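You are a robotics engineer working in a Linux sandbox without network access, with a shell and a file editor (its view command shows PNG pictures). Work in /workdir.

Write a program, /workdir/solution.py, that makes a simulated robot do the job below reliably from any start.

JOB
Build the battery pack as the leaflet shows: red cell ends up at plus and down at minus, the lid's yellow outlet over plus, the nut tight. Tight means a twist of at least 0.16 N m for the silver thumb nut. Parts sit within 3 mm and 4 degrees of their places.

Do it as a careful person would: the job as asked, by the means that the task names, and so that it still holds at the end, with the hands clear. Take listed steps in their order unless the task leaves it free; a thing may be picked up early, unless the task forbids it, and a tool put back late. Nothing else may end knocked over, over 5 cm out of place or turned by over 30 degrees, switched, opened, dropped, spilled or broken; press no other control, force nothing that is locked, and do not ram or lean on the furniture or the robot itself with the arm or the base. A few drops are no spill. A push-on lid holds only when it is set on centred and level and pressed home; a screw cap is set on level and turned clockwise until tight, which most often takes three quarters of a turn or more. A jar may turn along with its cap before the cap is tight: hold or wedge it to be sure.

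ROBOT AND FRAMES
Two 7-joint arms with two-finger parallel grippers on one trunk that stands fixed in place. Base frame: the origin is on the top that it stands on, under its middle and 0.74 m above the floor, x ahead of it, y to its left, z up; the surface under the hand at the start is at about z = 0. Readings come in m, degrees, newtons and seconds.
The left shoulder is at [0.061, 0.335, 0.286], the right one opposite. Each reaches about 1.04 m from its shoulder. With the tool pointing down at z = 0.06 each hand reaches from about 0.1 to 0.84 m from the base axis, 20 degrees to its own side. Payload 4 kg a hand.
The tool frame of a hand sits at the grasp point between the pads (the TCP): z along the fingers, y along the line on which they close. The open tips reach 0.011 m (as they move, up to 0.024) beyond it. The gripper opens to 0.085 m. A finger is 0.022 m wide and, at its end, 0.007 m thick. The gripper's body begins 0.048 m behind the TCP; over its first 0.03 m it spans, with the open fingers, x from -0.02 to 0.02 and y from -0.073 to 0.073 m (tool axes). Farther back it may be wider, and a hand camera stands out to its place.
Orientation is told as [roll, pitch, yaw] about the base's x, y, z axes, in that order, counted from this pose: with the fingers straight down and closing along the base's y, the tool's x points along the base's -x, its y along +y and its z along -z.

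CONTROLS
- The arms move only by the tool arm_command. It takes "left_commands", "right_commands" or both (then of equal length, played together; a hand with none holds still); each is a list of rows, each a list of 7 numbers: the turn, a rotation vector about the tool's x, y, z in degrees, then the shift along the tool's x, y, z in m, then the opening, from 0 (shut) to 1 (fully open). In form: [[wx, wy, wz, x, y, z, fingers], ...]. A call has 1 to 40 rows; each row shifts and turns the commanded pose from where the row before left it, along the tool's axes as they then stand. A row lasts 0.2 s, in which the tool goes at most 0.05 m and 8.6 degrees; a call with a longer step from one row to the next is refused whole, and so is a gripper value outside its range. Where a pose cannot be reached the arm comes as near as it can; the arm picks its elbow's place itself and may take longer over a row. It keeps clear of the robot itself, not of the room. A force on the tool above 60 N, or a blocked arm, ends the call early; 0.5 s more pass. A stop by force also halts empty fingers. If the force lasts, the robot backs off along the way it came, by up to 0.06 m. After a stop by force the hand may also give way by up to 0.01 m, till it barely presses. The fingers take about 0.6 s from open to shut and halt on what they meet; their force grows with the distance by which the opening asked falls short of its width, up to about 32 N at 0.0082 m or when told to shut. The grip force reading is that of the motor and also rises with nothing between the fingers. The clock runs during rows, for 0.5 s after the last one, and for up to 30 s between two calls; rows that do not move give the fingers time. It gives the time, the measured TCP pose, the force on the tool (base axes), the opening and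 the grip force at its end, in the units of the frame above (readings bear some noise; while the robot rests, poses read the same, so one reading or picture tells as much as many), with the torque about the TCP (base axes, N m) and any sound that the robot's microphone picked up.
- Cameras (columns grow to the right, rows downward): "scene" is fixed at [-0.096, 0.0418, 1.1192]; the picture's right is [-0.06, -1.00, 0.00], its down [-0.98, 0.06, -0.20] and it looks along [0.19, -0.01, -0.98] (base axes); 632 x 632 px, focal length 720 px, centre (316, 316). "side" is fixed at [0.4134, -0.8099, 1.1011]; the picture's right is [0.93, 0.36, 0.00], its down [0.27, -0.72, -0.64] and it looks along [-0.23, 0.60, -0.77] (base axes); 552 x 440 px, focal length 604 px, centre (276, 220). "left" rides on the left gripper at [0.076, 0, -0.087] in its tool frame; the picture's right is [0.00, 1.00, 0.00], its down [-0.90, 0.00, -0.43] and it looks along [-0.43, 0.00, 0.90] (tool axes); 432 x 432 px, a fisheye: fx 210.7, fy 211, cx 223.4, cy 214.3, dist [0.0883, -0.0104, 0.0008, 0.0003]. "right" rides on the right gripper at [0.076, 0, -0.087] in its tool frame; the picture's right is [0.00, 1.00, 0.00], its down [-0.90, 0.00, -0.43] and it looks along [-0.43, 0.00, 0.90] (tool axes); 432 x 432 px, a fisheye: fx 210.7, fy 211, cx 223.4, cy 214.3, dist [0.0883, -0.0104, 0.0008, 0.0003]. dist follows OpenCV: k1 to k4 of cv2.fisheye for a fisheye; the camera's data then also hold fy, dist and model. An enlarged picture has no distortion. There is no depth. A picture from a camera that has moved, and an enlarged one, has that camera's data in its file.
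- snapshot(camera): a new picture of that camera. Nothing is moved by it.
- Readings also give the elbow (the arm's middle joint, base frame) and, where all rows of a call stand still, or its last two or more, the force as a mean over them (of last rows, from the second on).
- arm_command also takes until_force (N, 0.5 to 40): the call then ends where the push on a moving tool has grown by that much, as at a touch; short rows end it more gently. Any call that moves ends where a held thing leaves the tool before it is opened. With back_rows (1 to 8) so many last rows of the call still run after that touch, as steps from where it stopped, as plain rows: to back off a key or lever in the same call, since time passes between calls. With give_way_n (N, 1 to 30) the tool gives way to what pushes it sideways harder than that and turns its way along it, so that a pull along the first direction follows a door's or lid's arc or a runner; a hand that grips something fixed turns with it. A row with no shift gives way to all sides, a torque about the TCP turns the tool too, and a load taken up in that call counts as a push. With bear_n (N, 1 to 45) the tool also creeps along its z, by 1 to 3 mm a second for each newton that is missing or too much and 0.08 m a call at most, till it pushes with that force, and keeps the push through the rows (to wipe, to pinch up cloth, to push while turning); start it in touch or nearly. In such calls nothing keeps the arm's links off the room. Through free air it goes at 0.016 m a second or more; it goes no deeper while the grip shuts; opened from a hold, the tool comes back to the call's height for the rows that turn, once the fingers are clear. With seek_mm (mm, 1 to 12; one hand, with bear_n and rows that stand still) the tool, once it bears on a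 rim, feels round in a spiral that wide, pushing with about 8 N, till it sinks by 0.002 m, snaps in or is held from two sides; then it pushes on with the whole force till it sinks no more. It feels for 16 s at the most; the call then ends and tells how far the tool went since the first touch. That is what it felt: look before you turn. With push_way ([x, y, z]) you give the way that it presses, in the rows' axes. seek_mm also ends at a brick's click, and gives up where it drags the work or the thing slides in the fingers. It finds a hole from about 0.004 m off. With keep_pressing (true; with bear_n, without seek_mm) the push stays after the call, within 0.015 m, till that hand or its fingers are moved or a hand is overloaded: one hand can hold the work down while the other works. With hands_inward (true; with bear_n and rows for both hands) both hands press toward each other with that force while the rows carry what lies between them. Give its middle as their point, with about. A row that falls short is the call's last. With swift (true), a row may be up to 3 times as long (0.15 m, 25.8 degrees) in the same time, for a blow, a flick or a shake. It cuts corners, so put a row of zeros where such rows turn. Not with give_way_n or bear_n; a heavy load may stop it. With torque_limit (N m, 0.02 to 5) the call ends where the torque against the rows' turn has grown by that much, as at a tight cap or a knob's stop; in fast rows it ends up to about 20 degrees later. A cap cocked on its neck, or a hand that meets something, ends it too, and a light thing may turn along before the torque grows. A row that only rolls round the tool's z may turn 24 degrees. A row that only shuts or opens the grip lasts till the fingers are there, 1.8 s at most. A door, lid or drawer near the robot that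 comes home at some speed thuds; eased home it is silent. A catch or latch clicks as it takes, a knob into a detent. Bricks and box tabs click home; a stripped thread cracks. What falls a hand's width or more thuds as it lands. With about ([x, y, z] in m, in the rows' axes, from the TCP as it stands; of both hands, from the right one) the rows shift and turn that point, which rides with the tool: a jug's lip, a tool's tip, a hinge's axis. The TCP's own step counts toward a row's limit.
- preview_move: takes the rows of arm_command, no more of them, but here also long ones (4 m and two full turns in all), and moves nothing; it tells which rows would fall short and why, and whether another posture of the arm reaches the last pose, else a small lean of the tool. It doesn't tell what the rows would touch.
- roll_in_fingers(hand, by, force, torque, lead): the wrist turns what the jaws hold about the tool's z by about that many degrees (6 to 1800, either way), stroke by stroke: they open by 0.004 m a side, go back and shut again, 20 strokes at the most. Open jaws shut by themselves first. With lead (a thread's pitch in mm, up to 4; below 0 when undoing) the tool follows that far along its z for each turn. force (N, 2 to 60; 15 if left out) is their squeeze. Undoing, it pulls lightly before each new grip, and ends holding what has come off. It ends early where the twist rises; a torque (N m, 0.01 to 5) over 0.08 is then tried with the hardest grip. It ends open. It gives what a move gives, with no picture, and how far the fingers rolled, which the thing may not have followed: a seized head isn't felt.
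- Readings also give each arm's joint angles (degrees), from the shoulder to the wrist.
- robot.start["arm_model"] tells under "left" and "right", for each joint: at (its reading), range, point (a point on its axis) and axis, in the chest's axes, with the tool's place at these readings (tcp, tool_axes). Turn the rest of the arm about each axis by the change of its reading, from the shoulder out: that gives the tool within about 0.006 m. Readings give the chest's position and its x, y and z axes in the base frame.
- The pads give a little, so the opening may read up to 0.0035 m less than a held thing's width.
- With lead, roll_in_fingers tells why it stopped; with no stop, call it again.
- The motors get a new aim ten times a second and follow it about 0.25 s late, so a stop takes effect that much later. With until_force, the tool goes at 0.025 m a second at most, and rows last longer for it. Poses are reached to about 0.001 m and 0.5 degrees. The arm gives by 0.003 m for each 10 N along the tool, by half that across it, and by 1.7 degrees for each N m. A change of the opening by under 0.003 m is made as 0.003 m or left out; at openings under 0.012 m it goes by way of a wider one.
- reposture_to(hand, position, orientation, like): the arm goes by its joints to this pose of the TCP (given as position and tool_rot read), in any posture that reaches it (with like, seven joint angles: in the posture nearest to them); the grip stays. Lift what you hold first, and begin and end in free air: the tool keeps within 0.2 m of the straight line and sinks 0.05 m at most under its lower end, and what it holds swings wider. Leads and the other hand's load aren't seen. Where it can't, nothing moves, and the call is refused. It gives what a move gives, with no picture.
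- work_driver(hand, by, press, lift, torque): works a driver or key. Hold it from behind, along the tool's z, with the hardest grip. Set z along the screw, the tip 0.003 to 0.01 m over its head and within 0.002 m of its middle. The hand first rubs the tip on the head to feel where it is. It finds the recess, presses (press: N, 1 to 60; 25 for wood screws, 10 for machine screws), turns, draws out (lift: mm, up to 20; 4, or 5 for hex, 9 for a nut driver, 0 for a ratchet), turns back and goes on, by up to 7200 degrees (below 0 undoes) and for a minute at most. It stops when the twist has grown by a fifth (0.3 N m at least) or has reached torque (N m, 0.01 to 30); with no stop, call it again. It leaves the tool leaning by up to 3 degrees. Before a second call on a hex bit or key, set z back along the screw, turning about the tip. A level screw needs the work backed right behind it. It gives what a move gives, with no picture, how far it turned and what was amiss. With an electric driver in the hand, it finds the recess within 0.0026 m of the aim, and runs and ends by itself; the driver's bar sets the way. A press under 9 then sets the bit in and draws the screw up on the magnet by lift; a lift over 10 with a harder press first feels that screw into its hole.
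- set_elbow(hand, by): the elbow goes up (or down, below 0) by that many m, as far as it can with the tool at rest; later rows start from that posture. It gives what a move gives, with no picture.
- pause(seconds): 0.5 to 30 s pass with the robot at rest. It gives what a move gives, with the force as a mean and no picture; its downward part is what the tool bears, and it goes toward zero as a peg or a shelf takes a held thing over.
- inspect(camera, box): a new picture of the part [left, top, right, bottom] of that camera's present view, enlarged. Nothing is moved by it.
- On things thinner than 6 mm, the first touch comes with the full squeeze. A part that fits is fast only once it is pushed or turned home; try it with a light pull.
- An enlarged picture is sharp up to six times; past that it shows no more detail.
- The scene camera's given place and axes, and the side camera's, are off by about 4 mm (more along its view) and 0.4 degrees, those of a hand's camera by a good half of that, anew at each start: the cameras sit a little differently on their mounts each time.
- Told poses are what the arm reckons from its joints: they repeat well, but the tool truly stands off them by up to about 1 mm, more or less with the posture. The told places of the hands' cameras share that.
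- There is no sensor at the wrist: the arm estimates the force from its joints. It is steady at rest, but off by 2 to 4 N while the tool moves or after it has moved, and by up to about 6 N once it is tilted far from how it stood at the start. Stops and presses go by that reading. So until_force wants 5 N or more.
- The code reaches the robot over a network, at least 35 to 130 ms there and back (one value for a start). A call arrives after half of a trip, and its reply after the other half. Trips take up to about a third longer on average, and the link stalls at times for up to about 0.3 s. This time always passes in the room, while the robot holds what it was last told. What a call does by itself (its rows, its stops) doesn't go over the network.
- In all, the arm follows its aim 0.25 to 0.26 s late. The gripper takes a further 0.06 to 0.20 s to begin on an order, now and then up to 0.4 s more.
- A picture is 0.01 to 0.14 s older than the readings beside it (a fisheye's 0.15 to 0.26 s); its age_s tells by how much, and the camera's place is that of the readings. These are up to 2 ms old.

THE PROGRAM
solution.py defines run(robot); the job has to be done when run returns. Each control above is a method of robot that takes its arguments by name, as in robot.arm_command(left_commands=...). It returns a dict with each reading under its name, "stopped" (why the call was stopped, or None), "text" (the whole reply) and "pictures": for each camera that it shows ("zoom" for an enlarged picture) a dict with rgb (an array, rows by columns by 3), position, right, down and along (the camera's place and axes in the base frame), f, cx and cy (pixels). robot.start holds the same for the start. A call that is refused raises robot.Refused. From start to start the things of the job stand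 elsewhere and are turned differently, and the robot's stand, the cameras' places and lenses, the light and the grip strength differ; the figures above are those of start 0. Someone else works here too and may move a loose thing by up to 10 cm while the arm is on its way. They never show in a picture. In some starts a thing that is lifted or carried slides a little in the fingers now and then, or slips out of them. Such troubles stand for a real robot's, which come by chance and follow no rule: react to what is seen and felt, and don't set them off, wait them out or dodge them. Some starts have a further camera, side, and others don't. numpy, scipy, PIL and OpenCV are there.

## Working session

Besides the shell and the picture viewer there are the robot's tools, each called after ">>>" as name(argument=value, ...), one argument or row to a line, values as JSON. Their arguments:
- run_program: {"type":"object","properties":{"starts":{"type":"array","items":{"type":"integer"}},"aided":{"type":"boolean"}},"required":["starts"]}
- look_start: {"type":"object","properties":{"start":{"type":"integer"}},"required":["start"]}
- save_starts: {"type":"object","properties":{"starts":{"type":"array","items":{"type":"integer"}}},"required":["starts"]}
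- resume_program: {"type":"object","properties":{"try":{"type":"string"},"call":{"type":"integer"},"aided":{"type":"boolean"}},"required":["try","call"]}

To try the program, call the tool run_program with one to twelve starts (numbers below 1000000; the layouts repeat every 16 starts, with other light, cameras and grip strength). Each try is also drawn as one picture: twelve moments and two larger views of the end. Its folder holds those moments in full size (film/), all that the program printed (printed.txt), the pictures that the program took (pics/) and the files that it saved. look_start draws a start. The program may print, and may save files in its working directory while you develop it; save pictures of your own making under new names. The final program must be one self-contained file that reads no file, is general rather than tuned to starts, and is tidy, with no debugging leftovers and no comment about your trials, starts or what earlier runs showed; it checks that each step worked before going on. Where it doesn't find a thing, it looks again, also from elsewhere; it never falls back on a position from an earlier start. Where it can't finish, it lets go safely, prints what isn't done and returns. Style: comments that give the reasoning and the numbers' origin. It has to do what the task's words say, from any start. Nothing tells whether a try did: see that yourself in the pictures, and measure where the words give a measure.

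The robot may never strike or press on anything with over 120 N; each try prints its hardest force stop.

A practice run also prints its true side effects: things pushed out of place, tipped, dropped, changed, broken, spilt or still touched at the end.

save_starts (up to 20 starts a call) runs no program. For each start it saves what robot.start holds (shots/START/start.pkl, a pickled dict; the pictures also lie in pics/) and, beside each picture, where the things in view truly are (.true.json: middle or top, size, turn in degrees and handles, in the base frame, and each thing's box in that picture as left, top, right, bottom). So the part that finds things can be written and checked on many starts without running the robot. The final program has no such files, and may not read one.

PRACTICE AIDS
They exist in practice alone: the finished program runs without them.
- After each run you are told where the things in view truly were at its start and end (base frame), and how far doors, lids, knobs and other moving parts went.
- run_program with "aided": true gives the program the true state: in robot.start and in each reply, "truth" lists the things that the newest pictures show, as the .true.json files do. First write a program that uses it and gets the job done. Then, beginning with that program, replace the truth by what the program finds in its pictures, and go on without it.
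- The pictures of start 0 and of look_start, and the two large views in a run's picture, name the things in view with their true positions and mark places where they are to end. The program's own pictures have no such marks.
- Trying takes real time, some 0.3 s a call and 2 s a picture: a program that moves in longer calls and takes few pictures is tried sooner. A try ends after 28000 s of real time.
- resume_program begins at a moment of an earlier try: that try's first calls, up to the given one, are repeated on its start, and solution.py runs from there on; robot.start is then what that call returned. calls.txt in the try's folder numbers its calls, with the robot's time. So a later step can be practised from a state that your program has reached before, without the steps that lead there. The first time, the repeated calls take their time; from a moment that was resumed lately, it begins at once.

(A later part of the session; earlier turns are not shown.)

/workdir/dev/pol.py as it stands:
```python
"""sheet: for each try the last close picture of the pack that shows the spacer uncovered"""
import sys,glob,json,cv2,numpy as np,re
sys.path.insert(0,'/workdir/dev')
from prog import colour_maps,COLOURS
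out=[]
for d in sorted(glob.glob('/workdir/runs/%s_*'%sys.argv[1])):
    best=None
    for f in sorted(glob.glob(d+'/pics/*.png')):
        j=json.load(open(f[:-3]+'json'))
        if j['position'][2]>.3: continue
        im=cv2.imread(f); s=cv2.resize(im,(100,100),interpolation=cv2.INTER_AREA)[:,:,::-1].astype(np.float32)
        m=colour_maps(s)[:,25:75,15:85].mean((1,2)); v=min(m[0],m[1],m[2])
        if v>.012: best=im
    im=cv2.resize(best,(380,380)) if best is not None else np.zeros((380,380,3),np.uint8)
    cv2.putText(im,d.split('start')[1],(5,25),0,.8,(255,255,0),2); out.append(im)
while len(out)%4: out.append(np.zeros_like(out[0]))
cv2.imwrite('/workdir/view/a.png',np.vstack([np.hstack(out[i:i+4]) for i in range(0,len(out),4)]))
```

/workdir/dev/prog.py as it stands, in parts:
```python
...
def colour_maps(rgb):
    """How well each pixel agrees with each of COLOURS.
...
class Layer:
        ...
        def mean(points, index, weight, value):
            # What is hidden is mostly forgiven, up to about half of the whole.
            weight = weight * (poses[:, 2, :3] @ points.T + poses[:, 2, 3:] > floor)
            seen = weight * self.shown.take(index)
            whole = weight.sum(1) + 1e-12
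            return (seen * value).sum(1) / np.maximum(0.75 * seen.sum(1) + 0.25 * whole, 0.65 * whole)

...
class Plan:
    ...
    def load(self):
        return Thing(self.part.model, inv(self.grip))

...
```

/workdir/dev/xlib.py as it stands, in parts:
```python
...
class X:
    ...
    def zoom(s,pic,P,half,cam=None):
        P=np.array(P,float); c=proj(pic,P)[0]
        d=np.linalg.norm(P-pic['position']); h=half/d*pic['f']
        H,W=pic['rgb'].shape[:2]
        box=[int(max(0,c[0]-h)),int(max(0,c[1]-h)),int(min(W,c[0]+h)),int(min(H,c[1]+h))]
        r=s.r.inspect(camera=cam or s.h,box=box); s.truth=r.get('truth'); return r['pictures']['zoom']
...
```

View /workdir/view/a.png

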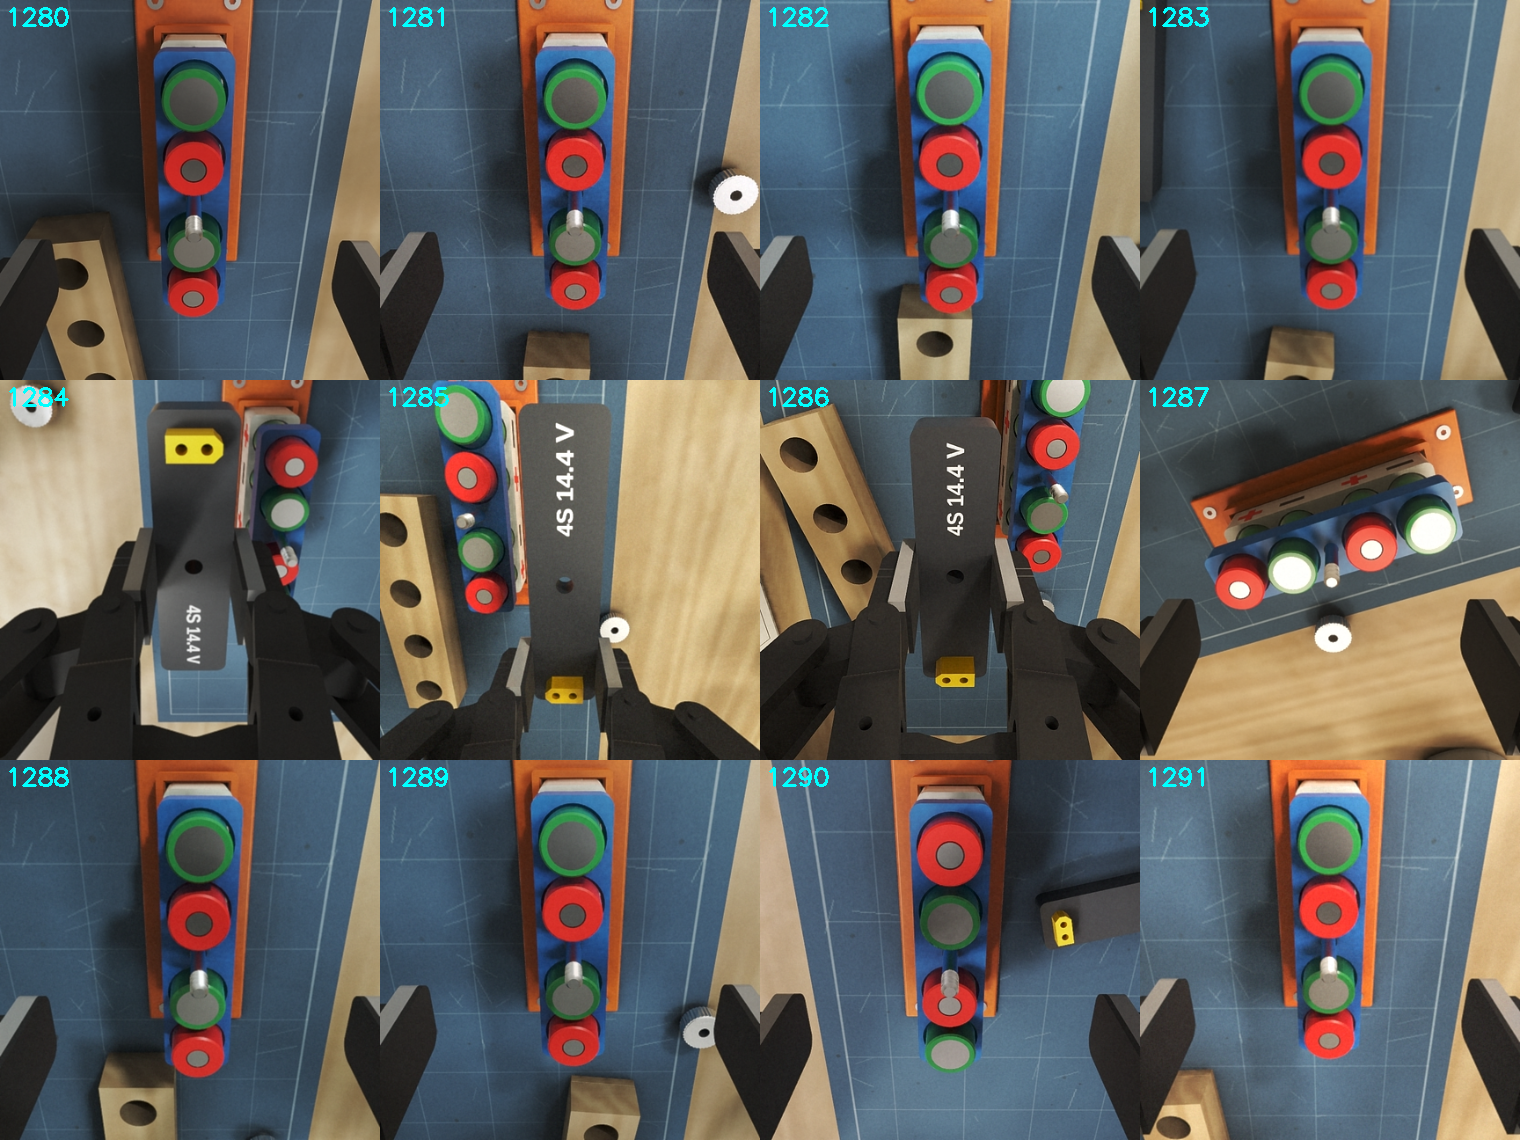

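>>> run_program(
  starts=[1292,1293,1294,1295,50009,70014,90001,123459,234570,345679,456790,567896],
)

```text
start 1292: the program ran to its end; ended at 726 s after 304 calls; force stops 0; side effects: none; picture: runs/053_start1292/film.png
truly, at the start (base frame, m): green cell middle [0.202, 0.23, 0.035], turned 105.0 degrees; green cell middle [0.326, 0.281, 0.041], turned 96.0 degrees; green cell middle [0.439, 0.082, 0.035], turned -34.0 degrees; green cell middle [0.34, 0.144, 0.041], turned 96.0 degrees; blue cell spacer middle [0.227, -0.155, 0.006], turned -102.0 degrees; black contact lid middle [0.354, -0.22, 0.011], turned -88.0 degrees; silver thumb nut middle [0.145, 0.164, 0.008], turned -12.0 degrees; white pack shell middle [0.299, 0.02, 0.049], turned -90.0 degrees; leaflet middle [0.61, -0.081, 0.133], turned -88.0 degrees; wooden cell rack middle [0.333, 0.213, 0.015], turned -84.0 degrees; wound stator middle [0.279, 0.53, 0.016], turned -90.0 degrees; leaflet middle [0.587, 0.64, 0.133], turned -90.0 degrees
truly, at the end (base frame, m): green cell middle [0.299, 0.062, 0.043], turned 118.0 degrees; green cell middle [0.299, 0.037, 0.043], turned 135.0 degrees; green cell middle [0.299, 0.003, 0.043], turned -91.0 degrees; green cell middle [0.3, -0.022, 0.043], turned 116.0 degrees; blue cell spacer middle [0.299, 0.02, 0.062], turned -89.0 degrees; black contact lid middle [0.299, 0.02, 0.083], turned -89.0 degrees; silver thumb nut middle [0.299, 0.02, 0.094], turned -47.0 degrees; wound stator middle [0.279, 0.53, 0.016], turned -90.0 degrees; leaflet middle [0.587, 0.64, 0.133], turned -90.0 degrees; red motor bell middle [0.279, 0.85, 0.024], turned -70.0 degrees
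The pack is built and the nut is tight.

start 1293: the program ran to its end; ended at 745 s after 305 calls; force stops 0; side effects: none; picture: runs/053_start1293/film.png
truly, at the start (base frame, m): green cell middle [0.144, 0.108, 0.035], turned -31.0 degrees; green cell middle [0.325, 0.18, 0.041], turned 99.0 degrees; green cell middle [0.34, 0.09, 0.041], turned 99.0 degrees; green cell middle [0.347, 0.044, 0.041], turned 99.0 degrees; blue cell spacer middle [0.166, -0.164, 0.006], turned -101.0 degrees; black contact lid middle [0.413, -0.224, 0.011], turned -68.0 degrees; silver thumb nut middle [0.23, 0.072, 0.008], turned -132.0 degrees; wooden cell rack middle [0.336, 0.112, 0.015], turned -81.0 degrees; leaflet middle [0.618, -0.164, 0.133], turned -95.0 degrees; white pack shell middle [0.299, -0.08, 0.049], turned -90.0 degrees; wound stator middle [0.279, 0.43, 0.016], turned -90.0 degrees
truly, at the end (base frame, m): green cell middle [0.299, -0.038, 0.043], turned -33.0 degrees; green cell middle [0.3, -0.122, 0.043], turned 154.0 degrees; green cell middle [0.3, -0.098, 0.043], turned 105.0 degrees; green cell middle [0.299, -0.063, 0.043], turned 162.0 degrees; blue cell spacer middle [0.299, -0.08, 0.062], turned -89.0 degrees; black contact lid middle [0.3, -0.08, 0.083], turned -89.0 degrees; silver thumb nut middle [0.299, -0.08, 0.094], turned -152.0 degrees; wound stator middle [0.279, 0.43, 0.016], turned -90.0 degrees; red motor bell middle [0.279, 0.75, 0.024], turned -70.0 degrees; ball bearing middle [0.374, 0.76, 0.024], turned -90.0 degrees; leaflet middle [0.587, 0.54, 0.133], turned -90.0 degrees; gold shaft nut middle [0.374, 0.81, 0.028], turned 90.0 degrees; bearing peg board middle [0.374, 0.81, 0.013], turned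 -90.0 degrees
The pack is built and the nut is tight.

start 1294: the program ran to its end; ended at 714 s after 311 calls; force stops 0; side effects: none; picture: runs/053_start1294/film.png
truly, at the start (base frame, m): green cell middle [0.298, -0.371, 0.035], turned -147.0 degrees; green cell middle [0.242, -0.295, 0.041], turned 88.0 degrees; green cell middle [0.311, -0.5, 0.035], turned -155.0 degrees; green cell middle [0.237, -0.433, 0.041], turned 88.0 degrees; blue cell spacer middle [0.069, -0.738, 0.006], turned -113.0 degrees; black contact lid middle [0.325, -0.704, 0.011], turned -73.0 degrees; silver thumb nut middle [0.275, -0.569, 0.008], turned -132.0 degrees; leaflet middle [0.488, 0.04, 0.133], turned -90.0 degrees; leaflet middle [0.509, -0.596, 0.133], turned -92.0 degrees; wooden cell rack middle [0.24, -0.364, 0.015], turned -92.0 degrees; white pack shell middle [0.199, -0.58, 0.049], turned -90.0 degrees; wound stator middle [0.179, -0.07, 0.016], turned -90.0 degrees
truly, at the end (base frame, m): green cell middle [0.199, -0.538, 0.043], turned 139.0 degrees; green cell middle [0.2, -0.622, 0.043], turned -2.0 degrees; green cell middle [0.2, -0.598, 0.043], turned 147.0 degrees; green cell middle [0.199, -0.563, 0.043], turned 32.0 degrees; blue cell spacer middle [0.199, -0.581, 0.062], turned -89.0 degrees; black contact lid middle [0.2, -0.58, 0.083], turned -89.0 degrees; silver thumb nut middle [0.199, -0.58, 0.094], turned 170.0 degrees; leaflet middle [0.488, 0.04, 0.133], turned -90.0 degrees; wound stator middle [0.179, -0.07, 0.016], turned -90.0 degrees; ball bearing middle [0.274, 0.36, 0.024], turned -90.0 degrees; spring clamp middle [0.481, 0.589, 0.013], turned 125.0 degrees; gold shaft nut middle [0.274,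 0.31, 0.028], turned 90.0 degrees; bearing peg board middle [0.274, 0.31, 0.013], turned -90.0 degrees; wooden cell rack middle [0.24, -0.364, 0.015], turned -92.0 degrees
Setback: the spacer is no longer where it was
The pack is built and the nut is tight.

start 1295: the program ran to its end; ended at 875 s after 358 calls; force stops 0; side effects: none; picture: runs/053_start1295/film.png
truly, at the start (base frame, m): 
truly, at the end (base frame, m): green cell middle [0.299, 0.002, 0.043], turned 132.0 degrees; green cell middle [0.3, -0.022, 0.043], turned 10.0 degrees; green cell middle [0.299, 0.062, 0.043], turned 166.0 degrees; green cell middle [0.299, 0.037, 0.043], turned 32.0 degrees; blue cell spacer middle [0.299, 0.02, 0.062], turned -89.0 degrees; black contact lid middle [0.299, 0.02, 0.083], turned -89.0 degrees; silver thumb nut middle [0.299, 0.02, 0.094], turned -5.0 degrees; wound stator middle [0.279, 0.53, 0.016], turned -90.0 degrees; leaflet middle [0.588, 0.64, 0.133], turned -90.0 degrees; red motor bell middle [0.279, 0.85, 0.024], turned -70.0 degrees
Setback: the cell slipped out of the fingers
The pack is built and the nut is tight.

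start 50009: the program ran to its end; ended at 738 s after 303 calls; force stops 0; side effects: none; picture: runs/053_start50009/film.png
truly, at the start (base frame, m): 
truly, at the end (base frame, m): green cell middle [0.249, -0.388, 0.043], turned -122.0 degrees; green cell middle [0.25, -0.472, 0.043], turned -43.0 degrees; green cell middle [0.249, -0.448, 0.043], turned -38.0 degrees; green cell middle [0.249, -0.413, 0.043], turned -29.0 degrees; blue cell spacer middle [0.249, -0.43, 0.062], turned -89.0 degrees; black contact lid middle [0.25, -0.43, 0.083], turned -89.0 degrees; silver thumb nut middle [0.249, -0.43, 0.094], turned 69.0 degrees; ball bearing middle [0.324, 0.51, 0.024], turned -90.0 degrees; gold shaft nut middle [0.324, 0.46, 0.028], turned 90.0 degrees; wooden cell rack middle [0.238, -0.202, 0.015], turned -96.0 degrees; bearing peg board middle [0.324, 0.46, 0.013], turned -90.0 degrees; ball bearing middle [0.324, 0.41, 0.024], turned -90.0 degrees; red motor bell middle [0.229, 0.4, 0.024], turned -70.0 degrees; wound stator middle [0.229, 0.08, 0.016], turned -90.0 degrees
The pack is built and the nut is tight.

start 70014: the program ran to its end; ended at 642 s after 272 calls; force stops 0; side effects: none; picture: runs/053_start70014/film.png
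truly, at the start (base frame, m): green cell middle [0.298, -0.371, 0.035], turned -147.0 degrees; green cell middle [0.242, -0.295, 0.041], turned 88.0 degrees; green cell middle [0.311, -0.5, 0.035], turned -155.0 degrees; green cell middle [0.237, -0.433, 0.041], turned 88.0 degrees; blue cell spacer middle [0.069, -0.738, 0.006], turned -113.0 degrees; black contact lid middle [0.325, -0.704, 0.011], turned -73.0 degrees; silver thumb nut middle [0.275, -0.569, 0.008], turned -132.0 degrees; leaflet middle [0.488, 0.04, 0.133], turned -90.0 degrees; leaflet middle [0.509, -0.596, 0.133], turned -92.0 degrees; white pack shell middle [0.199, -0.58, 0.049], turned -90.0 degrees; wooden cell rack middle [0.24, -0.364, 0.015], turned -92.0 degrees
truly, at the end (base frame, m): green cell middle [0.199, -0.538, 0.043], turned 127.0 degrees; green cell middle [0.199, -0.562, 0.043], turned -14.0 degrees; green cell middle [0.2, -0.597, 0.043], turned 149.0 degrees; green cell middle [0.2, -0.622, 0.043], turned 29.0 degrees; blue cell spacer middle [0.2, -0.58, 0.062], turned -89.0 degrees; black contact lid middle [0.2, -0.58, 0.083], turned -89.0 degrees; silver thumb nut middle [0.199, -0.58, 0.094], turned 162.0 degrees; leaflet middle [0.488, 0.04, 0.133], turned -90.0 degrees; wound stator middle [0.179, -0.07, 0.016], turned -90.0 degrees; ball bearing middle [0.274, 0.36, 0.024], turned -90.0 degrees; spring clamp middle [0.481, 0.589, 0.013], turned 125.0 degrees; gold shaft nut middle [0.274, 0.31, 0.028], turned 90.0 degrees; bearing peg board middle [0.274, 0.31, 0.013], turned -90.0 degrees; wooden cell rack middle [0.24, -0.364, 0.015], turned -92.0 degrees
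The pack is built and the nut is tight.

start 90001: the program ran to its end; ended at 1320 s after 577 calls; force stops 0; side effects: none; picture: runs/053_start90001/film.png
truly, at the start (base frame, m): 
truly, at the end (base frame, m): green cell middle [0.299, 0.002, 0.043], turned 19.0 degrees; green cell middle [0.299, 0.062, 0.043], turned 121.0 degrees; green cell middle [0.299, 0.037, 0.043], turned 169.0 degrees; green cell middle [0.299, -0.022, 0.043], turned 82.0 degrees; blue cell spacer middle [0.299, 0.02, 0.062], turned -89.0 degrees; black contact lid middle [0.299, 0.019, 0.083], turned -89.0 degrees; silver thumb nut middle [0.299, 0.02, 0.094], turned -38.0 degrees; wound stator middle [0.279, 0.53, 0.016], turned -90.0 degrees; leaflet middle [0.587, 0.64, 0.133], turned -90.0 degrees; red motor bell middle [0.279, 0.85, 0.024], turned -70.0 degrees
Setback: the cell slipped out of the fingers
Setback: the cell slipped out of the fingers
Setback: the cell slipped out of the fingers
Setback: the cell slipped out of the fingers
Setback: the cell slipped out of the fingers
Setback: the cell slipped out of the fingers
The pack is built and the nut is tight.

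start 123459: the program ran to its end; ended at 768 s after 325 calls; force stops 0; side effects: none; picture: runs/053_start123459/film.png
truly, at the start (base frame, m): 
truly, at the end (base frame, m): green cell middle [0.199, -0.538, 0.043], turned 172.0 degrees; green cell middle [0.199, -0.562, 0.043], turned -20.0 degrees; green cell middle [0.2, -0.597, 0.043], turned -137.0 degrees; green cell middle [0.2, -0.622, 0.043], turned 17.0 degrees; blue cell spacer middle [0.199, -0.58, 0.062], turned -89.0 degrees; black contact lid middle [0.2, -0.58, 0.083], turned -89.0 degrees; silver thumb nut middle [0.199, -0.58, 0.094], turned -169.0 degrees; leaflet middle [0.488, 0.04, 0.133], turned -90.0 degrees; wound stator middle [0.179, -0.07, 0.016], turned -90.0 degrees; ball bearing middle [0.274, 0.36, 0.024], turned -90.0 degrees; spring clamp middle [0.481, 0.589, 0.013], turned 125.0 degrees; gold shaft nut middle [0.274, 0.31, 0.028], turned 90.0 degrees; wooden cell rack middle [0.234, -0.343, 0.015], turned -99.0 degrees; bearing peg board middle [0.274, 0.31, 0.013], turned -90.0 degrees
Setback: the spacer is no longer where it was
The pack is built and the nut is tight.

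start 234570: the program ran to its end; ended at 1778 s after 810 calls; force stops 0; side effects: none; picture: runs/053_start234570/film.png
truly, at the start (base frame, m): 
truly, at the end (base frame, m): green cell middle [0.249, 0.012, 0.043], turned 10.0 degrees; green cell middle [0.25, -0.071, 0.043], turned 78.0 degrees; green cell middle [0.249, -0.012, 0.043], turned -69.0 degrees; green cell middle [0.249, -0.047, 0.043], turned 98.0 degrees; blue cell spacer middle [0.249, -0.03, 0.062], turned -89.0 degrees; black contact lid middle [0.249, -0.03, 0.083], turned -89.0 degrees; silver thumb nut middle [0.249, -0.03, 0.094], turned -87.0 degrees; wound stator middle [0.229, 0.48, 0.016], turned -90.0 degrees; leaflet middle [0.538, 0.59, 0.133], turned -90.0 degrees; ball bearing middle [0.324, 0.81, 0.024], turned -90.0 degrees; red motor bell middle [0.229, 0.8, 0.024], turned -70.0 degrees; gold shaft nut middle [0.324, 0.86, 0.028], turned 90.0 degrees
Setback: the cell slipped out of the fingers
Setback: the cell slipped out of the fingers
Setback: the hand met something at the cell
Setback: the cell is no longer where it was
Setback: the cell could not be taken where it lay
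Setback: the cell could not be taken where it lay
Setback: the cell could not be taken where it lay
Setback: the right arm found no way to its goal
Setback: the right arm found no way to its goal
Setback: the cell could not be taken where it lay
Setback: the cell could not be taken where it lay
Setback: the cell could not be taken where it lay
Setback: the spacer is no longer where it was
The pack is built and the nut is tight.

start 345679: the program ran to its end; ended at 975 s after 418 calls; force stops 0; side effects: none; picture: runs/053_start345679/film.png
truly, at the start (base frame, m): 
truly, at the end (base frame, m): green cell middle [0.299, 0.003, 0.043], turned 130.0 degrees; green cell middle [0.3, -0.021, 0.043], turned 52.0 degrees; green cell middle [0.299, 0.063, 0.043], turned 165.0 degrees; green cell middle [0.299, 0.038, 0.043], turned -95.0 degrees; blue cell spacer middle [0.299, 0.021, 0.062], turned -89.0 degrees; black contact lid middle [0.299, 0.02, 0.083], turned -89.0 degrees; silver thumb nut middle [0.299, 0.02, 0.094], turned 44.0 degrees; wound stator middle [0.279, 0.53, 0.016], turned -90.0 degrees; leaflet middle [0.587, 0.64, 0.133], turned -90.0 degrees; red motor bell middle [0.279, 0.85, 0.024], turned -70.0 degrees
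Setback: the cell slipped out of the fingers
Setback: the nut is no longer where it was
The pack is built and the nut is tight.

start 456790: the program ran to its end; ended at 782 s after 330 calls; force stops 0; side effects: none; picture: runs/053_start456790/film.png
truly, at the start (base frame, m): green cell middle [0.366, -0.44, 0.041], turned 105.0 degrees; green cell middle [0.354, -0.395, 0.041], turned 105.0 degrees; green cell middle [0.369, -0.335, 0.035], turned -103.0 degrees; green cell middle [0.39, -0.529, 0.041], turned 105.0 degrees; blue cell spacer middle [0.338, -0.658, 0.006], turned -119.0 degrees; black contact lid middle [0.409, -0.834, 0.011], turned -44.0 degrees; silver thumb nut middle [0.223, -0.388, 0.008], turned -2.0 degrees; leaflet middle [0.538, 0.09, 0.133], turned -90.0 degrees; white pack shell middle [0.249, -0.53, 0.049], turned -90.0 degrees; wound stator middle [0.229, -0.02, 0.016], turned -90.0 degrees
truly, at the end (base frame, m): green cell middle [0.249, -0.488, 0.043], turned 58.0 degrees; green cell middle [0.249, -0.572, 0.043], turned 56.0 degrees; green cell middle [0.249, -0.548, 0.043], turned 125.0 degrees; green cell middle [0.249, -0.513, 0.043], turned 68.0 degrees; blue cell spacer middle [0.249, -0.53, 0.062], turned -89.0 degrees; black contact lid middle [0.249, -0.53, 0.083], turned -90.0 degrees; silver thumb nut middle [0.249, -0.53, 0.094], turned 89.0 degrees; wound stator middle [0.229, -0.02, 0.016], turned -90.0 degrees; ball bearing middle [0.324, 0.41, 0.024], turned -90.0 degrees; gold shaft nut middle [0.324, 0.36, 0.028], turned 90.0 degrees; bearing peg board middle [0.324, 0.36, 0.013], turned -90.0 degrees; leaflet middle [0.538, 0.09, 0.133], turned -90.0 degrees; ball bearing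 middle [0.324, 0.31, 0.024], turned -90.0 degrees; spring clamp middle [0.531, 0.639, 0.013], turned 125.0 degrees; red motor bell middle [0.229, 0.3, 0.024], turned -70.0 degrees
Setback: the nut is no longer where it was
The pack is built and the nut is tight.

start 567896: the program ran to its end; ended at 734 s after 308 calls; force stops 0; side effects: none; picture: runs/053_start567896/film.png
truly, at the start (base frame, m): green cell middle [0.471, -0.349, 0.035], turned -18.0 degrees; green cell middle [0.334, -0.261, 0.041], turned 90.0 degrees; green cell middle [0.427, -0.4, 0.035], turned 128.0 degrees; green cell middle [0.334, -0.399, 0.041], turned 90.0 degrees; blue cell spacer middle [0.231, -0.709, 0.006], turned -74.0 degrees; black contact lid middle [0.413, -0.727, 0.011], turned -149.0 degrees; silver thumb nut middle [0.249, -0.336, 0.008], turned 29.0 degrees; leaflet middle [0.588, 0.09, 0.133], turned -90.0 degrees; wound stator middle [0.279, -0.02, 0.016], turned -90.0 degrees; white pack shell middle [0.299, -0.53, 0.049], turned -90.0 degrees; wooden cell rack middle [0.334, -0.33, 0.015], turned -90.0 degrees
truly, at the end (base frame, m): green cell middle [0.299, -0.488, 0.043], turned -122.0 degrees; green cell middle [0.3, -0.572, 0.043], turned -23.0 degrees; green cell middle [0.3, -0.547, 0.043], turned 35.0 degrees; green cell middle [0.299, -0.512, 0.043], turned 25.0 degrees; blue cell spacer middle [0.299, -0.53, 0.062], turned -89.0 degrees; black contact lid middle [0.3, -0.53, 0.083], turned -89.0 degrees; silver thumb nut middle [0.299, -0.53, 0.094], turned -15.0 degrees; wound stator middle [0.279, -0.02, 0.016], turned -90.0 degrees; ball bearing middle [0.374, 0.41, 0.024], turned -90.0 degrees; gold shaft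 nut middle [0.374, 0.36, 0.028], turned 90.0 degrees; bearing peg board middle [0.374, 0.36, 0.013], turned -90.0 degrees; wooden cell rack middle [0.334, -0.33, 0.015], turned -90.0 degrees; ball bearing middle [0.374, 0.31, 0.024], turned -90.0 degrees; red motor bell middle [0.279, 0.3, 0.024], turned -70.0 degrees; leaflet middle [0.588, 0.09, 0.133], turned -90.0 degrees
The pack is built and the nut is tight.
```

```bash
cd /workdir && md5sum solution.py dev/final_v7.py && python3 dev/pol.py 053 && ls runs | tail -14
```

```text
70f50f5794e2b81e9e4646fb5b8169f0  solution.py
70f50f5794e2b81e9e4646fb5b8169f0  dev/final_v7.py
052_start1290
052_start1291
053_start123459
053_start1292
053_start1293
053_start1294
053_start1295
053_start234570
053_start345679
053_start456790
053_start50009
053_start567896
053_start70014
053_start90001
```

View /workdir/view/a.png

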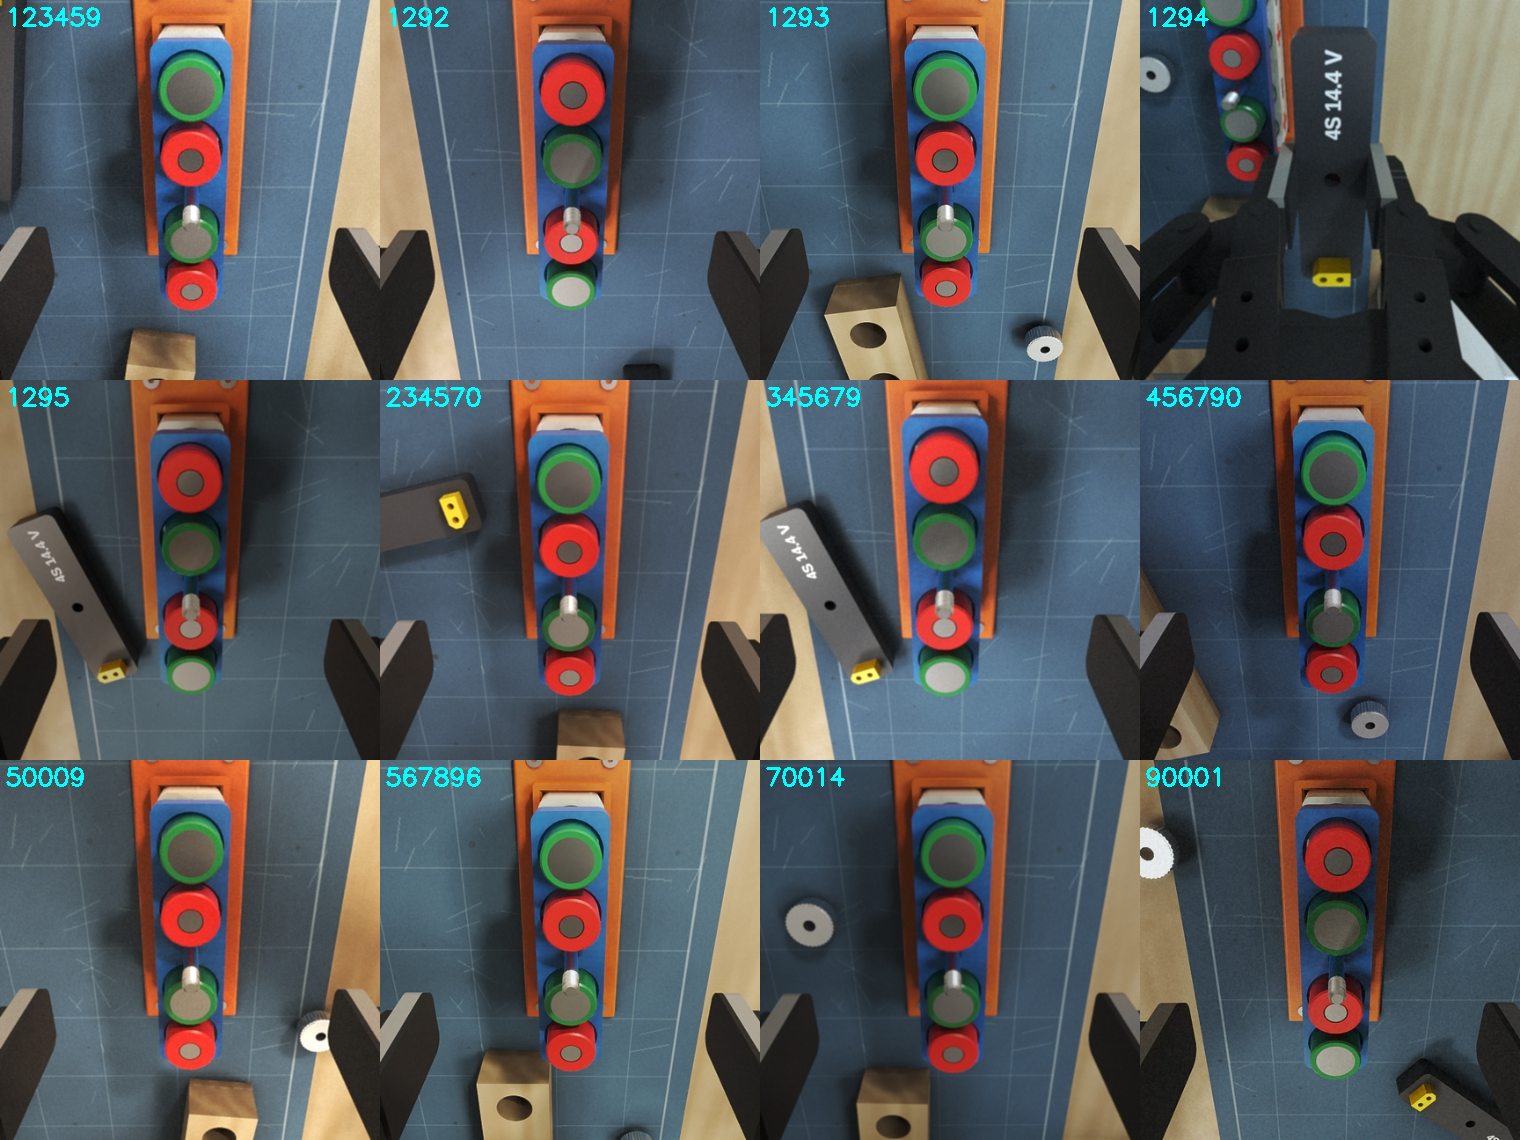

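```bash
cd /workdir && ls runs/053_start234570 && cat runs/053_start234570/printed.txt | head -80; cat dev/pol.py
```

```text
calls.txt
film
film.png
pics
printed.txt
solution.py
Setback: the cell slipped out of the fingers
Setback: the cell slipped out of the fingers
Setback: the hand met something at the cell
Setback: the cell is no longer where it was
Setback: the cell could not be taken where it lay
Setback: the cell could not be taken where it lay
Setback: the cell could not be taken where it lay
Setback: the right arm found no way to its goal
Setback: the right arm found no way to its goal
Setback: the cell could not be taken where it lay
Setback: the cell could not be taken where it lay
Setback: the cell could not be taken where it lay
Setback: the spacer is no longer where it was
The pack is built and the nut is tight.
"""sheet: for each try the last close picture of the pack that shows the spacer uncovered"""
import sys,glob,json,cv2,numpy as np,re
sys.path.insert(0,'/workdir/dev')
from prog import colour_maps,COLOURS
out=[]
for d in sorted(glob.glob('/workdir/runs/%s_*'%sys.argv[1])):
    best=None
    for f in sorted(glob.glob(d+'/pics/*.png')):
        j=json.load(open(f[:-3]+'json'))
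        if j['position'][2]>.3: continue
        im=cv2.imread(f); s=cv2.resize(im,(100,100),interpolation=cv2.INTER_AREA)[:,:,::-1].astype(np.float32)
        m=colour_maps(s)[:,25:75,15:85].mean((1,2)); v=min(m[0],m[1],m[2])
        if v>.012: best=im
    im=cv2.resize(best,(380,380)) if best is not None else np.zeros((380,380,3),np.uint8)
    cv2.putText(im,d.split('start')[1],(5,25),0,.8,(255,255,0),2); out.append(im)
while len(out)%4: out.append(np.zeros_like(out[0]))
cv2.imwrite('/workdir/view/a.png',np.vstack([np.hstack(out[i:i+4]) for i in range(0,len(out),4)]))
```

View /workdir/runs/053_start234570/film.png

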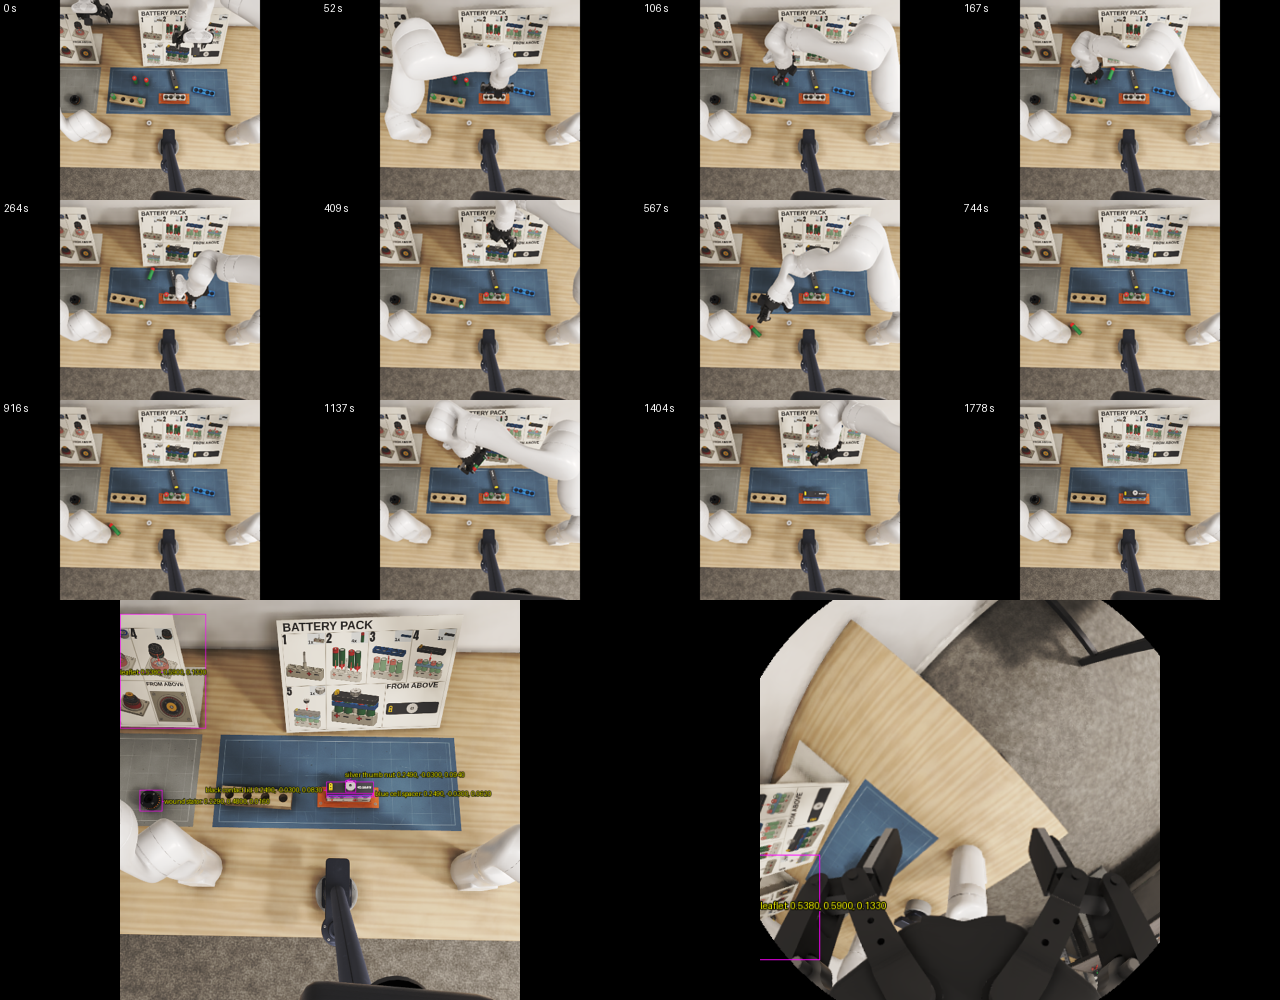

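```bash
cd /workdir && ls runs/053_start1292/film runs/053_start1292/pics | head -90; cat runs/053_start1292/pics/$(ls runs/053_start1292/pics | grep json | head -1)
```

```text
runs/053_start1292/film:
00_0s.png
01_31s.png
02_62s.png
03_89s.png
04_116s.png
05_147s.png
06_192s.png
07_239s.png
08_299s.png
09_376s.png
10_593s.png
11_726s.png

runs/053_start1292/pics:
000_left.json
000_left.png
000_right.json
000_right.png
000_scene.json
000_scene.png
000_side.json
000_side.png
001_zoom.json
001_zoom.png
011_zoom.json
011_zoom.png
012_zoom.json
012_zoom.png
013_zoom.json
013_zoom.png
014_zoom.json
014_zoom.png
015_zoom.json
015_zoom.png
021_zoom.json
021_zoom.png
025_zoom.json
025_zoom.png
029_zoom.json
029_zoom.png
033_zoom.json
033_zoom.png
045_zoom.json
045_zoom.png
049_zoom.json
049_zoom.png
053_zoom.json
053_zoom.png
057_zoom.json
057_zoom.png
061_zoom.json
061_zoom.png
070_zoom.json
070_zoom.png
078_zoom.json
078_zoom.png
089_zoom.json
089_zoom.png
099_zoom.json
099_zoom.png
108_zoom.json
108_zoom.png
115_zoom.json
115_zoom.png
125_zoom.json
125_zoom.png
129_zoom.json
129_zoom.png
138_zoom.json
138_zoom.png
144_zoom.json
144_zoom.png
155_zoom.json
155_zoom.png
159_zoom.json
159_zoom.png
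168_zoom.json
168_zoom.png
176_zoom.json
176_zoom.png
186_zoom.json
186_zoom.png
189_zoom.json
189_zoom.png
199_zoom.json
199_zoom.png
205_zoom.json
205_zoom.png
215_zoom.json
{"position": [0.36, 0.3249, 0.4286], "right": [-0.002, 1.0, -0.0016], "down": [0.9023, 0.0025, 0.4311], "along": [0.4311, -0.0007, -0.9023], "f": 210.7, "cx": 223.4, "cy": 214.3, "fy": 211.0, "dist": [0.0883, -0.0104, 0.0008, 0.0003], "model": "fisheye", "age_s": 0.214}
```

```bash
cd /workdir && cat > dev/pol2.py <<'EOF'
"""for each try: the shell's signed wall and the cell tops, both warped to the base frame (+y to the left)"""
import sys,glob,json,cv2,numpy as np
sys.path.insert(0,'/workdir/dev')
from prog import colour_maps
def proj(j,P):
    d=P-np.array(j['position']); z=d@np.array(j['along'])
    return (j['cx']+j['f']*(d@np.array(j['right']))/z).astype(np.float32),(j['cy']+j['f']*(d@np.array(j['down']))/z).astype(np.float32)
rows=[]
for d in sorted(glob.glob('/workdir/runs/%s_*'%sys.argv[1])):
    fs=[f for f in sorted(glob.glob(d+'/pics/*zoom.png'))]
    best=None
    for f in fs:
        j=json.load(open(f[:-3]+'json'))
        if j['position'][2]>.3: continue
        im=cv2.imread(f); s=cv2.resize(im,(100,100),interpolation=cv2.INTER_AREA)[:,:,::-1].astype(np.float32)
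        m=colour_maps(s)[:,25:75,15:85].mean((1,2))
        if min(m[:3])>.012: best=(im,j)
    print(d, np.round(best[1]['position'],3), np.round(best[1]['along'],2), 'picture-down', np.round(best[1]['down'],2))
EOF
python3 dev/pol2.py 053; python3 dev/pol2.py 052
python3 - <<'EOF'
import glob,json,numpy as np
for f in sorted(glob.glob('/workdir/runs/053_start1292/pics/*zoom.json'))[:14]:
    j=json.load(open(f)); print(f[-13:],np.round(j['position'],3),np.round(j['along'],2),j['f'])
EOF
```

```text
/workdir/runs/053_start123459 [ 0.199 -0.656  0.207] [ 0.    0.43 -0.9 ] picture-down [0.   0.9  0.43]
/workdir/runs/053_start1292 [0.3   0.095 0.206] [-0.   -0.43 -0.9 ] picture-down [-0.01 -0.9   0.43]
/workdir/runs/053_start1293 [ 0.3   -0.157  0.205] [-0.    0.43 -0.9 ] picture-down [-0.01  0.9   0.43]
/workdir/runs/053_start1294 [ 0.152 -0.636  0.22 ] [-0.    0.43 -0.9 ] picture-down [0.01 0.9  0.43]
/workdir/runs/053_start1295 [0.3   0.095 0.207] [-0.   -0.43 -0.9 ] picture-down [-0.   -0.9   0.43]
/workdir/runs/053_start234570 [ 0.25  -0.105  0.205] [ 0.    0.43 -0.9 ] picture-down [0.   0.9  0.43]
/workdir/runs/053_start345679 [0.299 0.096 0.207] [-0.01 -0.43 -0.9 ] picture-down [-0.   -0.9   0.43]
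/workdir/runs/053_start456790 [ 0.249 -0.606  0.207] [ 0.    0.43 -0.9 ] picture-down [0.   0.9  0.43]
/workdir/runs/053_start50009 [ 0.248 -0.506  0.207] [-0.    0.43 -0.9 ] picture-down [0.01 0.9  0.43]
/workdir/runs/053_start567896 [ 0.299 -0.606  0.207] [-0.    0.43 -0.9 ] picture-down [-0.    0.9   0.43]
/workdir/runs/053_start70014 [ 0.199 -0.655  0.207] [ 0.    0.43 -0.9 ] picture-down [0.   0.9  0.43]
/workdir/runs/053_start90001 [0.298 0.096 0.207] [ 0.   -0.43 -0.9 ] picture-down [ 0.   -0.9   0.43]
/workdir/runs/052_start1280 [ 0.2   -0.056  0.205] [-0.    0.43 -0.9 ] picture-down [-0.    0.9   0.43]
/workdir/runs/052_start1281 [ 0.299 -0.056  0.205] [ 0.    0.43 -0.9 ] picture-down [-0.    0.9   0.43]
/workdir/runs/052_start1282 [ 0.299 -0.157  0.205] [-0.    0.43 -0.9 ] picture-down [0.   0.9  0.43]
/workdir/runs/052_start1283 [ 0.2   -0.656  0.206] [ 0.    0.43 -0.9 ] picture-down [-0.    0.9   0.43]
/workdir/runs/052_start1284 [0.202 0.067 0.22 ] [ 0.   -0.43 -0.9 ] picture-down [-0.   -0.9   0.43]
/workdir/runs/052_start1285 [ 0.253 -0.098  0.219] [ 0.    0.43 -0.9 ] picture-down [0.   0.9  0.43]
/workdir/runs/052_start1286 [ 0.297 -0.587  0.22 ] [-0.    0.43 -0.9 ] picture-down [-0.    0.9   0.43]
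/workdir/runs/052_start1287 [ 0.37  -0.004  0.215] [-0.4   0.14 -0.9 ] picture-down [-0.85  0.3   0.43]
/workdir/runs/052_start1288 [ 0.299 -0.605  0.206] [-0.    0.43 -0.9 ] picture-down [-0.    0.9   0.43]
/workdir/runs/052_start1289 [ 0.249 -0.507  0.206] [ 0.    0.44 -0.9 ] picture-down [-0.    0.9   0.44]
/workdir/runs/052_start1290 [0.25  0.047 0.207] [ 0.   -0.43 -0.9 ] picture-down [-0.   -0.9   0.43]
/workdir/runs/052_start1291 [ 0.298 -0.157  0.205] [-0.    0.43 -0.9 ] picture-down [0.   0.9  0.43]
001_zoom.json [-0.025  0.13   1.027] [ 0.26 -0.05 -0.96] 631.3
011_zoom.json [-0.025  0.13   1.027] [ 0.26 -0.05 -0.96] 2770.7
012_zoom.json [-0.025  0.13   1.027] [ 0.26 -0.05 -0.96] 631.3
013_zoom.json [ 0.259 -0.572  0.827] [ 0.11  0.62 -0.78] 1830.0
014_zoom.json [-0.025  0.13   1.027] [ 0.26 -0.05 -0.96] 1338.9
015_zoom.json [-0.025  0.13   1.027] [ 0.26 -0.05 -0.96] 1299.6
021_zoom.json [ 0.336 -0.046  0.292] [-0.22  0.37 -0.9 ] 692.0
025_zoom.json [0.374 0.019 0.212] [-0.43  0.   -0.9 ] 500.2
029_zoom.json [0.298 0.095 0.292] [ 0.   -0.43 -0.9 ] 693.2
033_zoom.json [0.222 0.02  0.212] [ 0.43 -0.   -0.9 ] 503.6
045_zoom.json [0.225 0.019 0.21 ] [ 0.43 -0.   -0.9 ] 496.9
049_zoom.json [ 0.3   -0.057  0.29 ] [ 0.    0.43 -0.9 ] 686.3
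053_zoom.json [0.376 0.018 0.21 ] [-0.43  0.   -0.9 ] 496.6
057_zoom.json [0.339 0.084 0.29 ] [-0.22 -0.37 -0.9 ] 686.3
```

```bash
cd /workdir && cat > dev/pol3.py <<'EOF'
"""for each try: a hand picture of the shell's long wall, turned so that +y is to the left"""
import sys,glob,json,cv2,numpy as np
out=[]
for run in sys.argv[1:]:
  for d in sorted(glob.glob('/workdir/runs/%s_*'%run)):
    best=None
    for f in sorted(glob.glob(d+'/pics/*zoom.png'))[:22]:
        j=json.load(open(f[:-3]+'json'))
        if j['position'][2]>.3: continue
        sc=abs(j['along'][0])+.01*np.sign(j['along'][0])-j['position'][2]*.1
        if best is None or sc>best[0]+1e-3: best=(sc,f,j)
    _,f,j=best
    im=cv2.imread(f)
    if j['right'][1]>0: im=im[::-1,::-1]
    im=cv2.resize(im,(300,300),interpolation=cv2.INTER_AREA)
    cv2.putText(im,d.split('start')[1]+'  <- +y',(5,20),0,.6,(255,255,0),2); out.append(im)
while len(out)%6: out.append(np.zeros_like(out[0]))
cv2.imwrite('/workdir/view/b.png',np.vstack([np.hstack(out[i:i+6]) for i in range(0,len(out),6)]))
EOF
python3 dev/pol3.py 052 053
```

```text
(no output)
```

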